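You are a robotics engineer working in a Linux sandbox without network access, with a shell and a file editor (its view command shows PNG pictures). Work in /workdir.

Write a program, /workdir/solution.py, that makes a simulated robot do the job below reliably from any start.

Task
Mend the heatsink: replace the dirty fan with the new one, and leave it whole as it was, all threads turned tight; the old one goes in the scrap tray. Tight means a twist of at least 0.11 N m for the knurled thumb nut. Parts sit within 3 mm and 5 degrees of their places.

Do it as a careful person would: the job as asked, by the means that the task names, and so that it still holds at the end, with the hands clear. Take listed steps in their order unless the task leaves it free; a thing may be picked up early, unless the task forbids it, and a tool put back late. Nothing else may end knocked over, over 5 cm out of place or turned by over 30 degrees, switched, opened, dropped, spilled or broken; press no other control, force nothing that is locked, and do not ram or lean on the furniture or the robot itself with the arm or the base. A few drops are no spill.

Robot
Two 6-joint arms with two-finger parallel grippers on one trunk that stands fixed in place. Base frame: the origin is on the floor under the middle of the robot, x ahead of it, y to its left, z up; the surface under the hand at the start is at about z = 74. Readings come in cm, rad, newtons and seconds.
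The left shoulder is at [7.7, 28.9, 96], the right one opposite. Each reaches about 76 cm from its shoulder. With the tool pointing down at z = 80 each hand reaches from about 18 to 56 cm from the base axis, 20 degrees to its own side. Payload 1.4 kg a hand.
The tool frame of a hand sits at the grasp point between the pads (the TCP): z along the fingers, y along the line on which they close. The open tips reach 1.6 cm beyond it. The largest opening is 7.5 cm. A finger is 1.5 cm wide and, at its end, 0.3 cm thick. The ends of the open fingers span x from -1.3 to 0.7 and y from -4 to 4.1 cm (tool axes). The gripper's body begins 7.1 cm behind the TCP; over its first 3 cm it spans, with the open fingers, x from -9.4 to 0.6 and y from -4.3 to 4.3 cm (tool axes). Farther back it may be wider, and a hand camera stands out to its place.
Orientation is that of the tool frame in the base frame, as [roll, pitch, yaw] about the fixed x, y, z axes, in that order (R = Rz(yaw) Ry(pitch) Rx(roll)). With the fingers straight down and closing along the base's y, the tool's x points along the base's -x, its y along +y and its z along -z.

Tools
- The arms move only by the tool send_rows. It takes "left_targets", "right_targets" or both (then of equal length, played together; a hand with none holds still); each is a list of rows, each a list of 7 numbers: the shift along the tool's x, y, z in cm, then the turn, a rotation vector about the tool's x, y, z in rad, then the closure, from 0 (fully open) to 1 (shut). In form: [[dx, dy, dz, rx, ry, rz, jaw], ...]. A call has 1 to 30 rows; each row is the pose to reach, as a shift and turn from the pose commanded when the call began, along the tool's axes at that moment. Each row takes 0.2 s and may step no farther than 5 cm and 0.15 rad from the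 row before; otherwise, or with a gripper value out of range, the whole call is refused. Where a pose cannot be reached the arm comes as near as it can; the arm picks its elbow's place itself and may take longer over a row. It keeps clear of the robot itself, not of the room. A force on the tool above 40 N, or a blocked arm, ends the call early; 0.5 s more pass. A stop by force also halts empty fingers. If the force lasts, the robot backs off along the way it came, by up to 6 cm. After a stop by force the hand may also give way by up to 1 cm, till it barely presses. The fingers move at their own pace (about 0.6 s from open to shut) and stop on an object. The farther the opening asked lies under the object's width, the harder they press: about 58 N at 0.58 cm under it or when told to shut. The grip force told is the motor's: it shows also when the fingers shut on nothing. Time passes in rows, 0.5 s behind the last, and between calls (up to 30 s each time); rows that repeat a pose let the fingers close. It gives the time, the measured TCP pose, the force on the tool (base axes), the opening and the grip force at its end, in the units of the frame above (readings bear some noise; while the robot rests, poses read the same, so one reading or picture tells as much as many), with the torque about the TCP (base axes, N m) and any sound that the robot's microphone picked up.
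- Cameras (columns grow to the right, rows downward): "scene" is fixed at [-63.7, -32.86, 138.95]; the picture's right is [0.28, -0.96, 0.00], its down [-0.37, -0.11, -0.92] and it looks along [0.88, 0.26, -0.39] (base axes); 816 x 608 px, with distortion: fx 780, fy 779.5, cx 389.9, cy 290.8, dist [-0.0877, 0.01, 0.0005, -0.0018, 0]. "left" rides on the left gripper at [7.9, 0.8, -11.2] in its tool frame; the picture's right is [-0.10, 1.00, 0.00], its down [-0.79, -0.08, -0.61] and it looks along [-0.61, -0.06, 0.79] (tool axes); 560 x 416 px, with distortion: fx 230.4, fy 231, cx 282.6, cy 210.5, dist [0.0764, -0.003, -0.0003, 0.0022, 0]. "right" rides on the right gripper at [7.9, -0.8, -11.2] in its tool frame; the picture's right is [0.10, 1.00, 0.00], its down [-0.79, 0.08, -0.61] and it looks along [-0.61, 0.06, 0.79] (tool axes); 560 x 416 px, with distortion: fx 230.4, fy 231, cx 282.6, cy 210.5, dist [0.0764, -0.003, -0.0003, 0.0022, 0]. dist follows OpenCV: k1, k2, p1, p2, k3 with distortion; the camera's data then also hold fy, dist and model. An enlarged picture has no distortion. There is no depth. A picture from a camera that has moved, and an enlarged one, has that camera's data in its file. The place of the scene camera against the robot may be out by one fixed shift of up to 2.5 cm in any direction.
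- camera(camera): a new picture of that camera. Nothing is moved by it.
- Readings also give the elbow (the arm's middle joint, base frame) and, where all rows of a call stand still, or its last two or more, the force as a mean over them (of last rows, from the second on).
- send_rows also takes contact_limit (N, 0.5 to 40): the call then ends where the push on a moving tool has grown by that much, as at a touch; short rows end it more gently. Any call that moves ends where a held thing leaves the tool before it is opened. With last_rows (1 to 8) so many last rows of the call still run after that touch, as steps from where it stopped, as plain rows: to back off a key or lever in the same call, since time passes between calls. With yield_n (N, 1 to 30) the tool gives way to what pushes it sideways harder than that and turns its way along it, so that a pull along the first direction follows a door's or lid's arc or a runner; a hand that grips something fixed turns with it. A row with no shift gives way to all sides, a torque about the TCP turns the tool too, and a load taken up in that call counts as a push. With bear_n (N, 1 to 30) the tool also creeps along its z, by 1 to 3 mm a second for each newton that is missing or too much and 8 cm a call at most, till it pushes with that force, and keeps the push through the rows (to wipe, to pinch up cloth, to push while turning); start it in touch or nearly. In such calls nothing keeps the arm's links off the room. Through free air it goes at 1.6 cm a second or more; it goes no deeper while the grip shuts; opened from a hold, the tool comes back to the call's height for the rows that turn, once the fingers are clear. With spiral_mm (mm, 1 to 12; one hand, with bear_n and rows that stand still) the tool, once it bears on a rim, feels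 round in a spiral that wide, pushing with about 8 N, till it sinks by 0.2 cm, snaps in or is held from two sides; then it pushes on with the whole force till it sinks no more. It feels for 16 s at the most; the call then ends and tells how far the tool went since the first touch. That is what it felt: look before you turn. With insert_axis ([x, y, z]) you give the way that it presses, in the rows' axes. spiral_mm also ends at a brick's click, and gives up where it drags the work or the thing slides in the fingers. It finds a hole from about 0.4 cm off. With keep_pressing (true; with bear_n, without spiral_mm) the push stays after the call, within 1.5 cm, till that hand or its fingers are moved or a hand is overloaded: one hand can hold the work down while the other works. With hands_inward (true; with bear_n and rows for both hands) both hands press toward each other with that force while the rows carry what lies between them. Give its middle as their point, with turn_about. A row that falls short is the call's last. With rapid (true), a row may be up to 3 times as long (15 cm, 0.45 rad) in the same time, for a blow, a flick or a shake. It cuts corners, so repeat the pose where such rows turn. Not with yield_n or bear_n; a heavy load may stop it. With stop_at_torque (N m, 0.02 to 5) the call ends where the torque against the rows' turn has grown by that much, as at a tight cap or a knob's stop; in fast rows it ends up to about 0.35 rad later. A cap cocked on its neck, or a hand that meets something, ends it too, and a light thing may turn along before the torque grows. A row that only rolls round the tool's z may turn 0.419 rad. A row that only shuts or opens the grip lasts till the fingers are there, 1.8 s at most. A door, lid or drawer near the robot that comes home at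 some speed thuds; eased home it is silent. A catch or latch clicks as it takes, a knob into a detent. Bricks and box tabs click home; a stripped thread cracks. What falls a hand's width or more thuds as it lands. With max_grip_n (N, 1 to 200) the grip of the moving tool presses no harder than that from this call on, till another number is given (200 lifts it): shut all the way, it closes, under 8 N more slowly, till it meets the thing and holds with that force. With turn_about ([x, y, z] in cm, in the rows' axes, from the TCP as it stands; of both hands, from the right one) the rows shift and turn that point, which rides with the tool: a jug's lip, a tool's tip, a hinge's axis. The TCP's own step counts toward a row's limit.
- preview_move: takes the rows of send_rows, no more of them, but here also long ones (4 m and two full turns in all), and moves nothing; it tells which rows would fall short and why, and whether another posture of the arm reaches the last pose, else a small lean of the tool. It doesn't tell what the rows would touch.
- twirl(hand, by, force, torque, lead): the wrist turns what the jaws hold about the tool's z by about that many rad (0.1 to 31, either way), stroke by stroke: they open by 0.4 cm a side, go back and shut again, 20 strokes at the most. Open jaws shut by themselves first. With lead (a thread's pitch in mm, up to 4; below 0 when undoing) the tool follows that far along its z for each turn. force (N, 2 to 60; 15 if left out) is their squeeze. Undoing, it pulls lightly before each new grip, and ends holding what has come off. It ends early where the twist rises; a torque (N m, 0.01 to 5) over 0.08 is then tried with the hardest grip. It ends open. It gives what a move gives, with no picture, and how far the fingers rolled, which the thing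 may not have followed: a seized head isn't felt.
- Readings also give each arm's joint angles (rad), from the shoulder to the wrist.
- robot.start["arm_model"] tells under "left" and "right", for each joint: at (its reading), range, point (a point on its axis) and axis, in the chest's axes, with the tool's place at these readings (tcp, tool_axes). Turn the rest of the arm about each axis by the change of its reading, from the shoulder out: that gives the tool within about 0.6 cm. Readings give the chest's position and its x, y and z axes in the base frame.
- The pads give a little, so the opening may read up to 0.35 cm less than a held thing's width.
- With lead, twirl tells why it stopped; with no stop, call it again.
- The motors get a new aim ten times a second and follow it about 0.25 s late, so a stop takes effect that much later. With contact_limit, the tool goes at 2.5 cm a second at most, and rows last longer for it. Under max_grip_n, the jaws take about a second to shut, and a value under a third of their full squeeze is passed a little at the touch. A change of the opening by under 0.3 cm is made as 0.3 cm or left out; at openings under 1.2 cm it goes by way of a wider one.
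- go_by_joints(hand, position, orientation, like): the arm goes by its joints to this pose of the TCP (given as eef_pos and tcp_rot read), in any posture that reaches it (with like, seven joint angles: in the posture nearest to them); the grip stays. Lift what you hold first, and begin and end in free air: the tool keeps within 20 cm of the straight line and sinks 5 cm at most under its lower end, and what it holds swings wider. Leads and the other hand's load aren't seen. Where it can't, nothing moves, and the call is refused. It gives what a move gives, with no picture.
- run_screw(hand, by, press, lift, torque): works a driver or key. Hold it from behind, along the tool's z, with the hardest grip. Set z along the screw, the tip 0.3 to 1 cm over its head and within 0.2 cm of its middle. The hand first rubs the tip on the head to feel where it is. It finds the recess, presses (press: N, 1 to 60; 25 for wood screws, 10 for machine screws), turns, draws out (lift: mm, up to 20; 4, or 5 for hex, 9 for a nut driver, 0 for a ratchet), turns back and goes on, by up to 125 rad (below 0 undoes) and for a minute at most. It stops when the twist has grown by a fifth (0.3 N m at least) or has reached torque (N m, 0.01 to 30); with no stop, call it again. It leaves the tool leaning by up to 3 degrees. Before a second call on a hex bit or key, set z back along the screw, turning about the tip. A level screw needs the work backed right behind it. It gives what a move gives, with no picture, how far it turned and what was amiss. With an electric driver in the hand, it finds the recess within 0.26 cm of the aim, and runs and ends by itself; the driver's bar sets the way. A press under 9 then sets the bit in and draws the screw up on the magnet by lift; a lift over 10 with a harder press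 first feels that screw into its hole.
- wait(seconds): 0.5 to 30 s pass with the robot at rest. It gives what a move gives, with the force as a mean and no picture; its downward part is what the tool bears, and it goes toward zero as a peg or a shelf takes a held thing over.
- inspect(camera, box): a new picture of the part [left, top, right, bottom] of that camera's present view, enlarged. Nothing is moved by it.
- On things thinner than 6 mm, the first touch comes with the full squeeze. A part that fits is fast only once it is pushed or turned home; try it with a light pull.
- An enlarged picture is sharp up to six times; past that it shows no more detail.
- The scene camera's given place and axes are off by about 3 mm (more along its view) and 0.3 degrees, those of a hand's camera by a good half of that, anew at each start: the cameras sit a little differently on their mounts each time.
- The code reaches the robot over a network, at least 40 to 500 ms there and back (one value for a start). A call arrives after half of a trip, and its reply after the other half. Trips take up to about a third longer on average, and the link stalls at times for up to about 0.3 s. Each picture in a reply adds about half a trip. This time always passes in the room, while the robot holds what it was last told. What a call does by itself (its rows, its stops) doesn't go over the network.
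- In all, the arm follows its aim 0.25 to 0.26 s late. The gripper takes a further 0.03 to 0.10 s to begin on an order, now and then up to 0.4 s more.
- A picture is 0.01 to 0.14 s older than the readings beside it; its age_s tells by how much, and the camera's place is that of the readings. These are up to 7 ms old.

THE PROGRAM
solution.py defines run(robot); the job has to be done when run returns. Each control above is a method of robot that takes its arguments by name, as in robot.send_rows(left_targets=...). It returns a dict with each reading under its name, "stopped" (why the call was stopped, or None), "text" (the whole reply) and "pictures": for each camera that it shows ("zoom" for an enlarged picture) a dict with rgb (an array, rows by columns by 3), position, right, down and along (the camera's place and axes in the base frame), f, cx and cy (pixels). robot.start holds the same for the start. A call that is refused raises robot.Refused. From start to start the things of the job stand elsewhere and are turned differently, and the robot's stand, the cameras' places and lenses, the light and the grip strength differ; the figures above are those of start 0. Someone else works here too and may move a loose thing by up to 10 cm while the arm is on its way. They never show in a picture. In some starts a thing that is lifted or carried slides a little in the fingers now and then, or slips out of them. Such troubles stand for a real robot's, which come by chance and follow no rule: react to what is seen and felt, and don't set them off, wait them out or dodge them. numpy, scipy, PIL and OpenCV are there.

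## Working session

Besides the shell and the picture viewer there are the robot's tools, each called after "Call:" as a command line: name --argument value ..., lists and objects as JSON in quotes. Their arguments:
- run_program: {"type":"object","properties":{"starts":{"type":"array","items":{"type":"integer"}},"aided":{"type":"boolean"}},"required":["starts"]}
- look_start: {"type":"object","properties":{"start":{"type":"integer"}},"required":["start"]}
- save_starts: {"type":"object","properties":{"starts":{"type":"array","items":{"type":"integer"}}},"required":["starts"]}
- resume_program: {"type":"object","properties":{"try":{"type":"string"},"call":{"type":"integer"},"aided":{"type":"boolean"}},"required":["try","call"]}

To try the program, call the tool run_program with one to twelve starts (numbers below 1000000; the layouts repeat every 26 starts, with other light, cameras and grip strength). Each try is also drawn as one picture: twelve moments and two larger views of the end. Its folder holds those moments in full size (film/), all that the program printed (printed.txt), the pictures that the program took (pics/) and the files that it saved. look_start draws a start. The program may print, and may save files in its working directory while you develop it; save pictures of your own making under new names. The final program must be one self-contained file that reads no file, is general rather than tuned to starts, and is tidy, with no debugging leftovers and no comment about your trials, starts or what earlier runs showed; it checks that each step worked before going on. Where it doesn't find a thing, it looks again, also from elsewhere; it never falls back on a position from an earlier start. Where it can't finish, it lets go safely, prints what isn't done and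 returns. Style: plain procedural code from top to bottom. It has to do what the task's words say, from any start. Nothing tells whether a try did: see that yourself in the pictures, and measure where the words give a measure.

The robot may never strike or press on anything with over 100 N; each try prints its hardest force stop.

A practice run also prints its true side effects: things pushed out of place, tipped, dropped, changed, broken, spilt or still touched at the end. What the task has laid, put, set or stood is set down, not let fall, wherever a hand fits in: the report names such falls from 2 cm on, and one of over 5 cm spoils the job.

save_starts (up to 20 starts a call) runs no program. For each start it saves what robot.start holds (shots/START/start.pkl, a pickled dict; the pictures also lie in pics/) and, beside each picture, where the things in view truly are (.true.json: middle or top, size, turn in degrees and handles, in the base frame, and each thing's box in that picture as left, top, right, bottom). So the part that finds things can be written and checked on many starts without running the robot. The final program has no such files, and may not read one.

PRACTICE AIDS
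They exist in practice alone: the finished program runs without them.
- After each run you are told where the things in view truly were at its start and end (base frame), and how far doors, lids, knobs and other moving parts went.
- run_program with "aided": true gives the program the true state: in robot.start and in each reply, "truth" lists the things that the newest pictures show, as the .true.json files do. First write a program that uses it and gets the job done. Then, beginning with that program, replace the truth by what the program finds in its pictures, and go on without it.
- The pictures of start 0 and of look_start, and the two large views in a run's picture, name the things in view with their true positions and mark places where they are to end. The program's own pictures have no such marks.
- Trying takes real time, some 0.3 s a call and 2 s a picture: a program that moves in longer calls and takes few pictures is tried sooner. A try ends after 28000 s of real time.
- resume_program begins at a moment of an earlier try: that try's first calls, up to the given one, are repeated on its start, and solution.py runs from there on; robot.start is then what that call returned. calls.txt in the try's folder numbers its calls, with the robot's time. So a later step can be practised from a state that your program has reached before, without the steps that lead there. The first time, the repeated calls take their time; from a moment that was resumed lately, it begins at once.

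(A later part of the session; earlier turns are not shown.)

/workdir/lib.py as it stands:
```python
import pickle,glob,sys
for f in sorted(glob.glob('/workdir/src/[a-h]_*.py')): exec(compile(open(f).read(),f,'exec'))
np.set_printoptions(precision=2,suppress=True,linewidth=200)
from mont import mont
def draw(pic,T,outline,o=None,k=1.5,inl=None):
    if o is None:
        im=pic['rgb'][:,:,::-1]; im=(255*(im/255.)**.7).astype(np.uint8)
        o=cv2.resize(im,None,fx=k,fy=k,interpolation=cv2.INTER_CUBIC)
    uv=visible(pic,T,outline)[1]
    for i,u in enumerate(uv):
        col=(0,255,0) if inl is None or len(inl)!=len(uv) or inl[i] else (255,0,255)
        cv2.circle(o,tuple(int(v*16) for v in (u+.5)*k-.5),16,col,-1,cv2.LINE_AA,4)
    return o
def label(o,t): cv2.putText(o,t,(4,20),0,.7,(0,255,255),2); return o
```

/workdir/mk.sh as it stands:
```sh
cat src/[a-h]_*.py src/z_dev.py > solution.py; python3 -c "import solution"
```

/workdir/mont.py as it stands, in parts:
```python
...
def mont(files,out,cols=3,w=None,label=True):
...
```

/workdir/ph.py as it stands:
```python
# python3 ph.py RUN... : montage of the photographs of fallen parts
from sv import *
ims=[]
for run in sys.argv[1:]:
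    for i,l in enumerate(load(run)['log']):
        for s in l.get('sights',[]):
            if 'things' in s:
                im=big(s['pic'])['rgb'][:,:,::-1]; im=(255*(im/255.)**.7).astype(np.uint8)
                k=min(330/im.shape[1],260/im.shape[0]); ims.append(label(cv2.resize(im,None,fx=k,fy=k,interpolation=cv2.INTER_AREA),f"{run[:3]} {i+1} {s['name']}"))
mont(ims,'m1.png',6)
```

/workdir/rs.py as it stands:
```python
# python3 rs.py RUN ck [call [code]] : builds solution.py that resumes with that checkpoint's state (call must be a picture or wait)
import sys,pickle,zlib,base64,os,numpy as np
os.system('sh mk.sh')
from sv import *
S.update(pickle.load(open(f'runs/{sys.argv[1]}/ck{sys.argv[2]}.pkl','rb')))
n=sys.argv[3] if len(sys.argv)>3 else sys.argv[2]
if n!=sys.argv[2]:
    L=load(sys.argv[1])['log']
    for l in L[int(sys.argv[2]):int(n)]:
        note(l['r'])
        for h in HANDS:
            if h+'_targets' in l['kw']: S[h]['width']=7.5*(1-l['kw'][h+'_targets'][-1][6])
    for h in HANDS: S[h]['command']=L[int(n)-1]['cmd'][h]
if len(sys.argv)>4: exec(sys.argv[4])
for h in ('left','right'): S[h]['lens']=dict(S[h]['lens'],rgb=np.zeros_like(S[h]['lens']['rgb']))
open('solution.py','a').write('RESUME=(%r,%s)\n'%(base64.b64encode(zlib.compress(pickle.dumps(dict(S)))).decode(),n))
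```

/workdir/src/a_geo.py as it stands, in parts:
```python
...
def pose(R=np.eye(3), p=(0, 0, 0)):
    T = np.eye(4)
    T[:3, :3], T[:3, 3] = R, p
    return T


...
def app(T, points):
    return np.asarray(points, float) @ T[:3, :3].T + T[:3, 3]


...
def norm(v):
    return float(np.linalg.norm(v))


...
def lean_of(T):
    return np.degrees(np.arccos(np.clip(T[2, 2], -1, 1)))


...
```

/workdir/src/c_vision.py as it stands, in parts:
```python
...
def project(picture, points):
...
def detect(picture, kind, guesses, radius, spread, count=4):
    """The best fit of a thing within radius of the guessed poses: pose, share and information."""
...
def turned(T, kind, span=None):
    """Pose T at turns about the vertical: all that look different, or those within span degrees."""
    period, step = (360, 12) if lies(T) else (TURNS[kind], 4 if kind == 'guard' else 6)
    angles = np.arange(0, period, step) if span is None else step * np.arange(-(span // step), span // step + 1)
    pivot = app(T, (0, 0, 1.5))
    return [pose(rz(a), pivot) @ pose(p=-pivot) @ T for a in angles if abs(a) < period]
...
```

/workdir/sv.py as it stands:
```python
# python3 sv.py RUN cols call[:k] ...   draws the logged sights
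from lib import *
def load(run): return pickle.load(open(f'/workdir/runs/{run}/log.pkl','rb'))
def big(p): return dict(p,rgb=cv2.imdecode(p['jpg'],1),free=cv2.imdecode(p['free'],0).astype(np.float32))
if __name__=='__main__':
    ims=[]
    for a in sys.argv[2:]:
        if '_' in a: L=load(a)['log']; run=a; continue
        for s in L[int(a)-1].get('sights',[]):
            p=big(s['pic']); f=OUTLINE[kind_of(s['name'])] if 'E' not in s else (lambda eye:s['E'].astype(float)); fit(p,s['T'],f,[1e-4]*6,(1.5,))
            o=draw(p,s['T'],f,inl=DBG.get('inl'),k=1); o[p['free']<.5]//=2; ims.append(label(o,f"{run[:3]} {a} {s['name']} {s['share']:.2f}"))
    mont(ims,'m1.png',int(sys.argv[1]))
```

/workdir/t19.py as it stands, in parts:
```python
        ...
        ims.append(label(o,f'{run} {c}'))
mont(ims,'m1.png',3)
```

Call:
resume_program --try "048_start325" --call 237

```text
start 325: the program ran to its end; ended at 634 s after 83 calls; force stops 0; side effects: cool old fan was dropped, not set down; picture: runs/050_start325/film.png
truly, at the start (base frame, cm): new fan middle [30.8, -13.4, 75.2], turned -34.0 degrees; dust filter middle [45.3, -8.5, 82.6], turned -135.0 degrees; wire guard middle [45.3, -8.5, 83.4], turned -135.0 degrees; knurled thumb nut middle [45.3, -4.9, 84.1], turned -135.0 degrees; knurled thumb nut middle [45.3, -12.0, 84.1], turned -135.0 degrees; dirty fan middle [45.3, -8.5, 81.0], turned -135.0 degrees; cool scrap top [56.9, 6.0, 74.4], turned -135.0 degrees; copper heatsink middle [45.3, -8.5, 78.9], turned -135.0 degrees; ribbed parts rest middle [40.7, -26.5, 74.6], turned -135.0 degrees; brown parts box lid flap middle [27.6, -31.1, 74.1], turned to 0.0 degrees (shut 90.0, open 0.0); brown parts box left lid wing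 middle [13.7, -29.9, 74.1], turned to 0.0 degrees (shut 90.0, open 0.0); brown parts box lid middle [21.0, -37.6, 74.1], turned to 0.0 degrees (shut 90.0, open 0.0); brown parts box right lid wing middle [28.8, -44.9, 74.1], turned to 0.0 degrees (shut 90.0, open 0.0); scrap tray middle [56.9, 6.0, 75.7], turned -135.0 degrees; brown parts box back wall middle [14.2, -44.5, 74.1], turned to -0.0 degrees (shut 90.0, open 0.0); leaflet middle [65.7, -37.3, 87.3], turned -143.0 degrees
truly, at the end (base frame, cm): 
truly, parts that move: brown parts box lid flap turns from 90 (shut) to 0 (open) degrees: 0 at the start, 0 to 0 on the way, 0 at the end; brown parts box left lid wing turns from 90 (shut) to 0 (open) degrees: 0 at the start, 0 to 0 on the way, 0 at the end; brown parts box lid turns from 90 (shut) to 0 (open) degrees: 0 at the start, 0 to 0 on the way, 0 at the end; brown parts box right lid wing turns from 90 (shut) to 0 (open) degrees: 0 at the start, 0 to 0 on the way, 0 at the end; brown parts box back wall turns from 90 (shut) to 0 (open) degrees: -0 at the start, -0 to -0 on the way, -0 at the end; door turns from 0 (shut) to 100 (open) degrees: 0 at the start, 0 to 0 on the way, 0 at the end; door lever turns from 0 (shut) to 40 (open) degrees: -0 at the start, -0 to -0 on the way, -0 at the end
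```

```bash
cd /workdir && sed -i 's/^SEED=2/SEED=3/' solution.py
```

```text
(no output)
```

Call:
resume_program --try "048_start325" --call 237

```text
start 325: the program ran to its end; ended at 659 s after 94 calls; force stops 0; side effects: cool old fan on the floor; cool old fan was dropped, not set down; picture: runs/051_start325/film.png
truly, at the start (base frame, cm): new fan middle [30.8, -13.4, 75.2], turned -34.0 degrees; dust filter middle [45.3, -8.5, 82.6], turned -135.0 degrees; wire guard middle [45.3, -8.5, 83.4], turned -135.0 degrees; knurled thumb nut middle [45.3, -4.9, 84.1], turned -135.0 degrees; knurled thumb nut middle [45.3, -12.0, 84.1], turned -135.0 degrees; dirty fan middle [45.3, -8.5, 81.0], turned -135.0 degrees; cool scrap top [56.9, 6.0, 74.4], turned -135.0 degrees; copper heatsink middle [45.3, -8.5, 78.9], turned -135.0 degrees; ribbed parts rest middle [40.7, -26.5, 74.6], turned -135.0 degrees; brown parts box lid flap middle [27.6, -31.1, 74.1], turned to 0.0 degrees (shut 90.0, open 0.0); brown parts box left lid wing middle [13.7, -29.9, 74.1], turned to 0.0 degrees (shut 90.0, open 0.0); brown parts box lid middle [21.0, -37.6, 74.1], turned to 0.0 degrees (shut 90.0, open 0.0); brown parts box right lid wing middle [28.8, -44.9, 74.1], turned to 0.0 degrees (shut 90.0, open 0.0); scrap tray middle [56.9, 6.0, 75.7], turned -135.0 degrees; brown parts box back wall middle [14.2, -44.5, 74.1], turned to -0.0 degrees (shut 90.0, open 0.0); leaflet middle [65.7, -37.3, 87.3], turned -143.0 degrees
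truly, at the end (base frame, cm): 
truly, parts that move: brown parts box lid flap turns from 90 (shut) to 0 (open) degrees: 0 at the start, 0 to 0 on the way, 0 at the end; brown parts box left lid wing turns from 90 (shut) to 0 (open) degrees: 0 at the start, 0 to 0 on the way, 0 at the end; brown parts box lid turns from 90 (shut) to 0 (open) degrees: 0 at the start, 0 to 0 on the way, 0 at the end; brown parts box right lid wing turns from 90 (shut) to 0 (open) degrees: 0 at the start, 0 to 0 on the way, 0 at the end; brown parts box back wall turns from 90 (shut) to 0 (open) degrees: -0 at the start, -0 to -0 on the way, -0 at the end; door turns from 0 (shut) to 100 (open) degrees: 0 at the start, 0 to 0 on the way, 0 at the end; door lever turns from 0 (shut) to 40 (open) degrees: -0 at the start, -0 to -0 on the way, -0 at the end
```

```bash
cd /workdir && python3 rs.py 048_start328 231 && cat drop.txt >> solution.py && echo "SEED=4" >> solution.py && python3 -c "import solution"
```

```text
(no output)
```

Call:
resume_program --try "048_start328" --call 231

```text
start 328: the program ran to its end; ended at 722 s after 112 calls; force stops 0; side effects: cool old fan was dropped, not set down; picture: runs/052_start328/film.png
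truly, at the start (base frame, cm): new fan middle [20.7, -7.3, 75.2], turned -130.0 degrees; dust filter middle [38.2, -1.4, 82.6], turned -135.0 degrees; wire guard middle [38.2, -1.4, 83.4], turned -135.0 degrees; knurled thumb nut middle [38.2, 2.1, 84.1], turned -135.0 degrees; knurled thumb nut middle [38.2, -4.9, 84.1], turned -135.0 degrees; dirty fan middle [38.2, -1.4, 81.0], turned -135.0 degrees; cool scrap top [49.8, 13.1, 74.4], turned -135.0 degrees; ribbed parts rest middle [33.6, -19.4, 74.6], turned -135.0 degrees; copper heatsink middle [38.2, -1.4, 78.9], turned -135.0 degrees; brown parts box lid flap middle [20.5, -24.0, 74.1], turned to 0.0 degrees (shut 90.0, open 0.0); scrap tray middle [49.8, 13.1, 75.7], turned -135.0 degrees; brown parts box lid middle [14.0, -30.6, 74.1], turned to 0.0 degrees (shut 90.0, open 0.0); brown parts box right lid wing middle [21.7, -37.9, 74.1], turned to 0.0 degrees (shut 90.0, open 0.0); brown parts box right back ear middle [15.4, -45.7, 74.1], turned to 0.0 degrees (shut 90.0, open 0.0); leaflet middle [69.8, -18.5, 87.3], turned -125.0 degrees
truly, at the end (base frame, cm): 
truly, parts that move: brown parts box lid flap turns from 90 (shut) to 0 (open) degrees: 0 at the start, 0 to 0 on the way, 0 at the end; brown parts box lid turns from 90 (shut) to 0 (open) degrees: 0 at the start, 0 to 0 on the way, 0 at the end; brown parts box right lid wing turns from 90 (shut) to 0 (open) degrees: 0 at the start, 0 to 0 on the way, 0 at the end; brown parts box right back ear turns from 90 (shut) to 0 (open) degrees: 0 at the start, 0 to 0 on the way, 0 at the end; brown parts box right side turns from 90 (shut) to 0 (open) degrees: 0 at the start, 0 to 0 on the way, 0 at the end; door lever turns from 0 (shut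) to 40 (open) degrees: -0 at the start, -0 to -0 on the way, -0 at the end; door turns from 0 (shut) to 100 (open) degrees: 0 at the start, 0 to 0 on the way, 0 at the end
```

```bash
cd /workdir && sed -i 's/^SEED=4/SEED=5/' solution.py
```

```text
(no output)
```

Call:
resume_program --try "048_start328" --call 231

```text
start 328: the program ran to its end; ended at 628 s after 68 calls; force stops 0; side effects: none; picture: runs/053_start328/film.png
truly, at the start (base frame, cm): new fan middle [20.7, -7.3, 75.2], turned -130.0 degrees; dust filter middle [38.2, -1.4, 82.6], turned -135.0 degrees; wire guard middle [38.2, -1.4, 83.4], turned -135.0 degrees; knurled thumb nut middle [38.2, 2.1, 84.1], turned -135.0 degrees; knurled thumb nut middle [38.2, -4.9, 84.1], turned -135.0 degrees; dirty fan middle [38.2, -1.4, 81.0], turned -135.0 degrees; cool scrap top [49.8, 13.1, 74.4], turned -135.0 degrees; ribbed parts rest middle [33.6, -19.4, 74.6], turned -135.0 degrees; copper heatsink middle [38.2, -1.4, 78.9], turned -135.0 degrees; brown parts box lid flap middle [20.5, -24.0, 74.1], turned to 0.0 degrees (shut 90.0, open 0.0); scrap tray middle [49.8, 13.1, 75.7], turned -135.0 degrees; brown parts box lid middle [14.0, -30.6, 74.1], turned to 0.0 degrees (shut 90.0, open 0.0); brown parts box right lid wing middle [21.7, -37.9, 74.1], turned to 0.0 degrees (shut 90.0, open 0.0); brown parts box right back ear middle [15.4, -45.7, 74.1], turned to 0.0 degrees (shut 90.0, open 0.0); leaflet middle [69.8, -18.5, 87.3], turned -125.0 degrees
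truly, at the end (base frame, cm): new fan middle [25.2, -6.1, 75.2], turned 6.0 degrees; dust filter middle [38.1, -1.4, 82.6], turned -135.0 degrees; wire guard middle [42.3, -7.0, 75.5], turned -108.0 degrees; knurled thumb nut middle [48.1, -13.9, 75.0], turned 152.0 degrees; knurled thumb nut middle [30.8, 6.0, 75.0], turned -168.0 degrees; dirty fan middle [38.1, -1.4, 81.0], turned -135.0 degrees; cool scrap top [49.8, 13.1, 74.4], turned -135.0 degrees; brown parts box right lid wing middle [21.7, -37.9, 74.1], turned to 0.0 degrees (shut 90.0, open 0.0); brown parts box lid flap middle [20.5, -24.0, 74.1], turned to 0.0 degrees (shut 90.0, open 0.0); brown parts box lid middle [14.0, -30.6, 74.1], turned to 0.0 degrees (shut 90.0, open 0.0); brown parts box right back ear middle [15.4, -45.7, 74.1], turned to 0.0 degrees (shut 90.0, open 0.0); ribbed parts rest middle [33.6, -19.4, 74.6], turned -135.0 degrees; leaflet middle [23.6, -68.1, 87.3], turned -135.0 degrees; door lever middle [57.3, 58.9, 102.1], turned to -0.0 degrees (shut 0.0, open 40.0); brown parts box right side middle [8.2, -53.0, 74.1], turned to 0.0 degrees (shut 90.0, open 0.0); scrap tray middle [49.8, 13.1, 75.7], turned -135.0 degrees
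truly, parts that move: brown parts box lid flap turns from 90 (shut) to 0 (open) degrees: 0 at the start, 0 to 0 on the way, 0 at the end; brown parts box lid turns from 90 (shut) to 0 (open) degrees: 0 at the start, 0 to 0 on the way, 0 at the end; brown parts box right lid wing turns from 90 (shut) to 0 (open) degrees: 0 at the start, 0 to 0 on the way, 0 at the end; brown parts box right back ear turns from 90 (shut) to 0 (open) degrees: 0 at the start, 0 to 0 on the way, 0 at the end; door lever turns from 0 (shut) to 40 (open) degrees: -0 at the start, -0 to -0 on the way, -0 at the end; door turns from 0 (shut) to 100 (open) degrees: 0 at the start, 0 to 0 on the way, 0 at the end; brown parts box left side turns from 90 (shut) to 0 (open) degrees: 0 at the start, 0 to 0 on the way, 0 at the end; brown parts box right side turns from 90 (shut) to 0 (open) degrees: 0 at the start, 0 to 0 on the way, 0 at the end
```

```bash
cd /workdir && grep -hE "ERR|CRASH|photo" runs/05[0-3]*/notes.txt | cut -c1-140 | tr '\n' ';' && sed -i "s/mont(ims,'m1.png',3)/mont(ims,'m1.png',6)/; s/k=min(480\/im.shape\[1\],380/k=min(330\/im.shape[1],260/" ph.py && python3 ph.py 050_start325 051_start325 052_start328 053_start328
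```

```text
[259] photo guard;[261] photo guard;[263] photo guard;[282] photo filter;[284] photo filter;[286] photo filter;[307] photo dirty fan;[309] photo dirty fan;[311] photo dirty fan;[316] ERR new fan the hand is held up;[258] photo guard;[260] photo guard;[262] photo guard;[280] photo filter;[282] photo filter;[284] photo filter;[304] photo dirty fan;[306] photo dirty fan;[309] photo dirty fan;[324] photo new fan;[326] photo new fan;[329] photo new fan;[253] photo guard;[255] photo guard;[258] photo guard;[279] photo filter;[281] photo filter;[283] photo filter;[315] photo dirty fan;[317] photo dirty fan;[319] photo dirty fan;[337] photo new fan;[339] photo new fan;[341] photo new fan;[251] photo guard;[253] photo guard;[255] photo guard;[268] ERR filter the fingers did not close well on the filter;[275] ERR dirty fan the dirty fan is not where it was;[293] photo new fan;[295] photo new fan;[297] photo new fan;
```

View /workdir/m1.png

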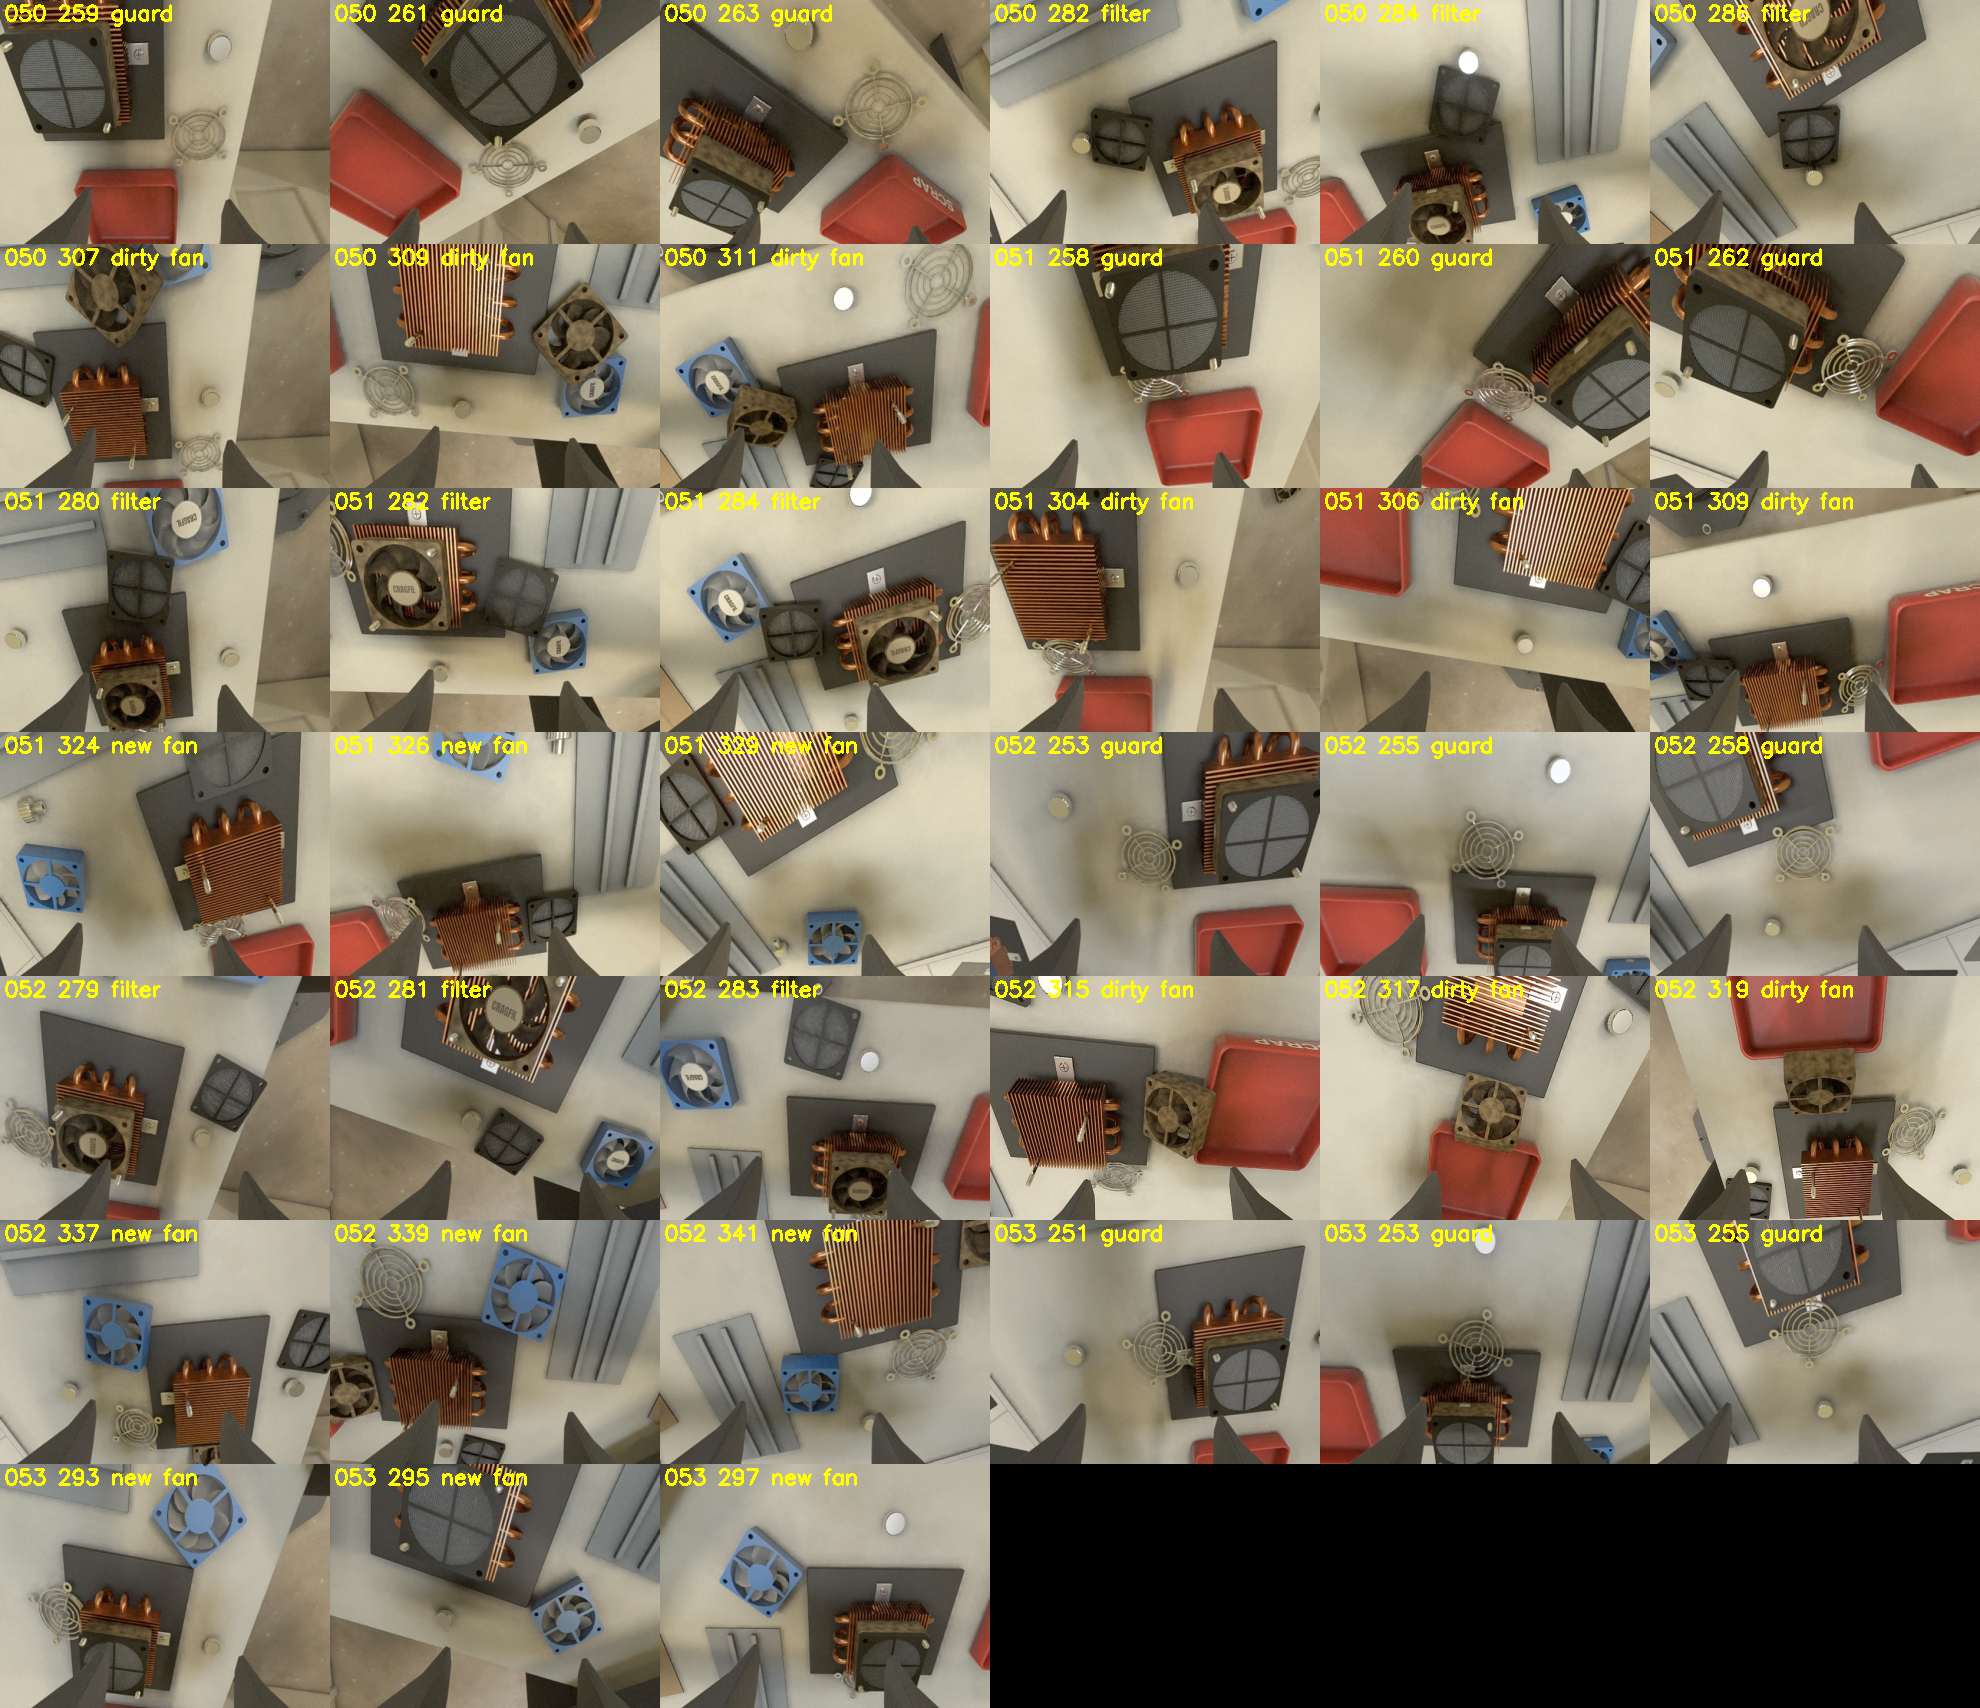

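```bash
cd /workdir && cat > fl.py <<'EOF'
from sv import *
RUNS=['049_start325','050_start325','051_start325','052_start328','053_start328']
def photos():
    out={}
    for run in RUNS:
        for i,l in enumerate(load(run)['log']):
            for s in l.get('sights',[]):
                if 'things' in s: out.setdefault((run[:3],s['name']),[]).append(dict(s,pic=big(s['pic']),n=i+1))
    return out
def crop(p,T,r=4.6,size=400):
    uv=project(p,app(T,[(0,0,0.4)]))[0]; k=p['f']*r/norm(p['camera'][:3,3]-T[:3,3]); z=size/(2*k)
    M=np.float32([[z,0,size/2-z*uv[0]],[0,z,size/2-z*uv[1]]]); 
    q=dict(p,rgb=cv2.warpAffine(p['rgb'],M,(size,size),flags=cv2.INTER_CUBIC),free=cv2.warpAffine(p['free'],M,(size,size)),f=p['f']*z,cx=(p['cx']-.5)*z+M[0,2]+.5,cy=(p['cy']-.5)*z+M[1,2]+.5)
    if 'fy' in q: q['fy']=p['fy']*z
    return q
def gam(q): return (255*(q['rgb'][:,:,::-1]/255.)**.55).astype(np.uint8)
if __name__=='__main__':
    P=photos(); ims=[]
    for (run,name),ss in P.items():
        if name in sys.argv[1:]:
            R=[]
            for s in ss:
                T,sh,_=detect(s['pic'],name,turned(pose(p=s['T'][:3,3]),name),10,(1,1,1,.2,.2,.2),12); R.append((sh,T,s))
                print(run,name,s['n'],round(sh,2),T[:3,3],round(lean_of(T)))
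            T=max(R,key=lambda r:r[0])[1]
            ims+=[label(gam(crop(s['pic'],T,size=330)),f"{run} {s['n']}") for s in ss]
    mont(ims,'m1.png',6)
EOF
python3 fl.py filter guard
```

```text
049 guard 257 0.99 [ 40.1  -15.22  74.98] 5
049 guard 259 0.93 [ 40.22 -15.18  74.95] 5
049 guard 261 0.98 [ 40.18 -15.1   75.03] 6
049 filter 281 0.49 [32.47 -7.91 75.01] 17
049 filter 283 0.62 [32.59 -7.94 75.44] 20
049 filter 285 0.62 [32.56 -7.98 75.4 ] 19
050 guard 259 0.55 [43.64  4.22 73.24] 1
050 guard 261 0.53 [43.6   4.21 73.36] 1
050 guard 263 0.49 [43.5   4.12 73.62] 5
050 filter 282 0.67 [ 47.73 -18.26  74.95] 11
050 filter 284 0.44 [ 36.88 -21.37  73.23] 1
050 filter 286 0.64 [ 47.82 -18.06  74.67] 10
051 guard 258 0.33 [45.26 -6.36 75.02] 5
051 guard 260 0.42 [52.76 -3.61 74.03] 2
051 guard 262 0.5 [52.65 -4.22 74.54] 11
051 filter 280 0.45 [ 37.02 -13.79  75.33] 11
051 filter 282 0.43 [ 36.85 -21.54  72.93] 3
051 filter 284 0.38 [ 36.99 -14.36  74.45] 11
052 guard 253 0.6 [46.13 -4.26 73.53] 12
052 guard 255 0.74 [46.06 -4.44 74.12] 6
052 guard 258 0.57 [45.93 -4.24 74.39] 11
052 filter 279 0.66 [25.02  3.68 73.87] 1
052 filter 281 0.63 [25.06  3.74 73.7 ] 2
052 filter 283 0.59 [25.07  3.69 74.03] 1
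053 guard 251 0.63 [41.05 -6.85 74.27] 6
053 guard 253 0.8 [41.01 -6.82 74.89] 13
053 guard 255 0.62 [40.85 -6.78 74.57] 13
```

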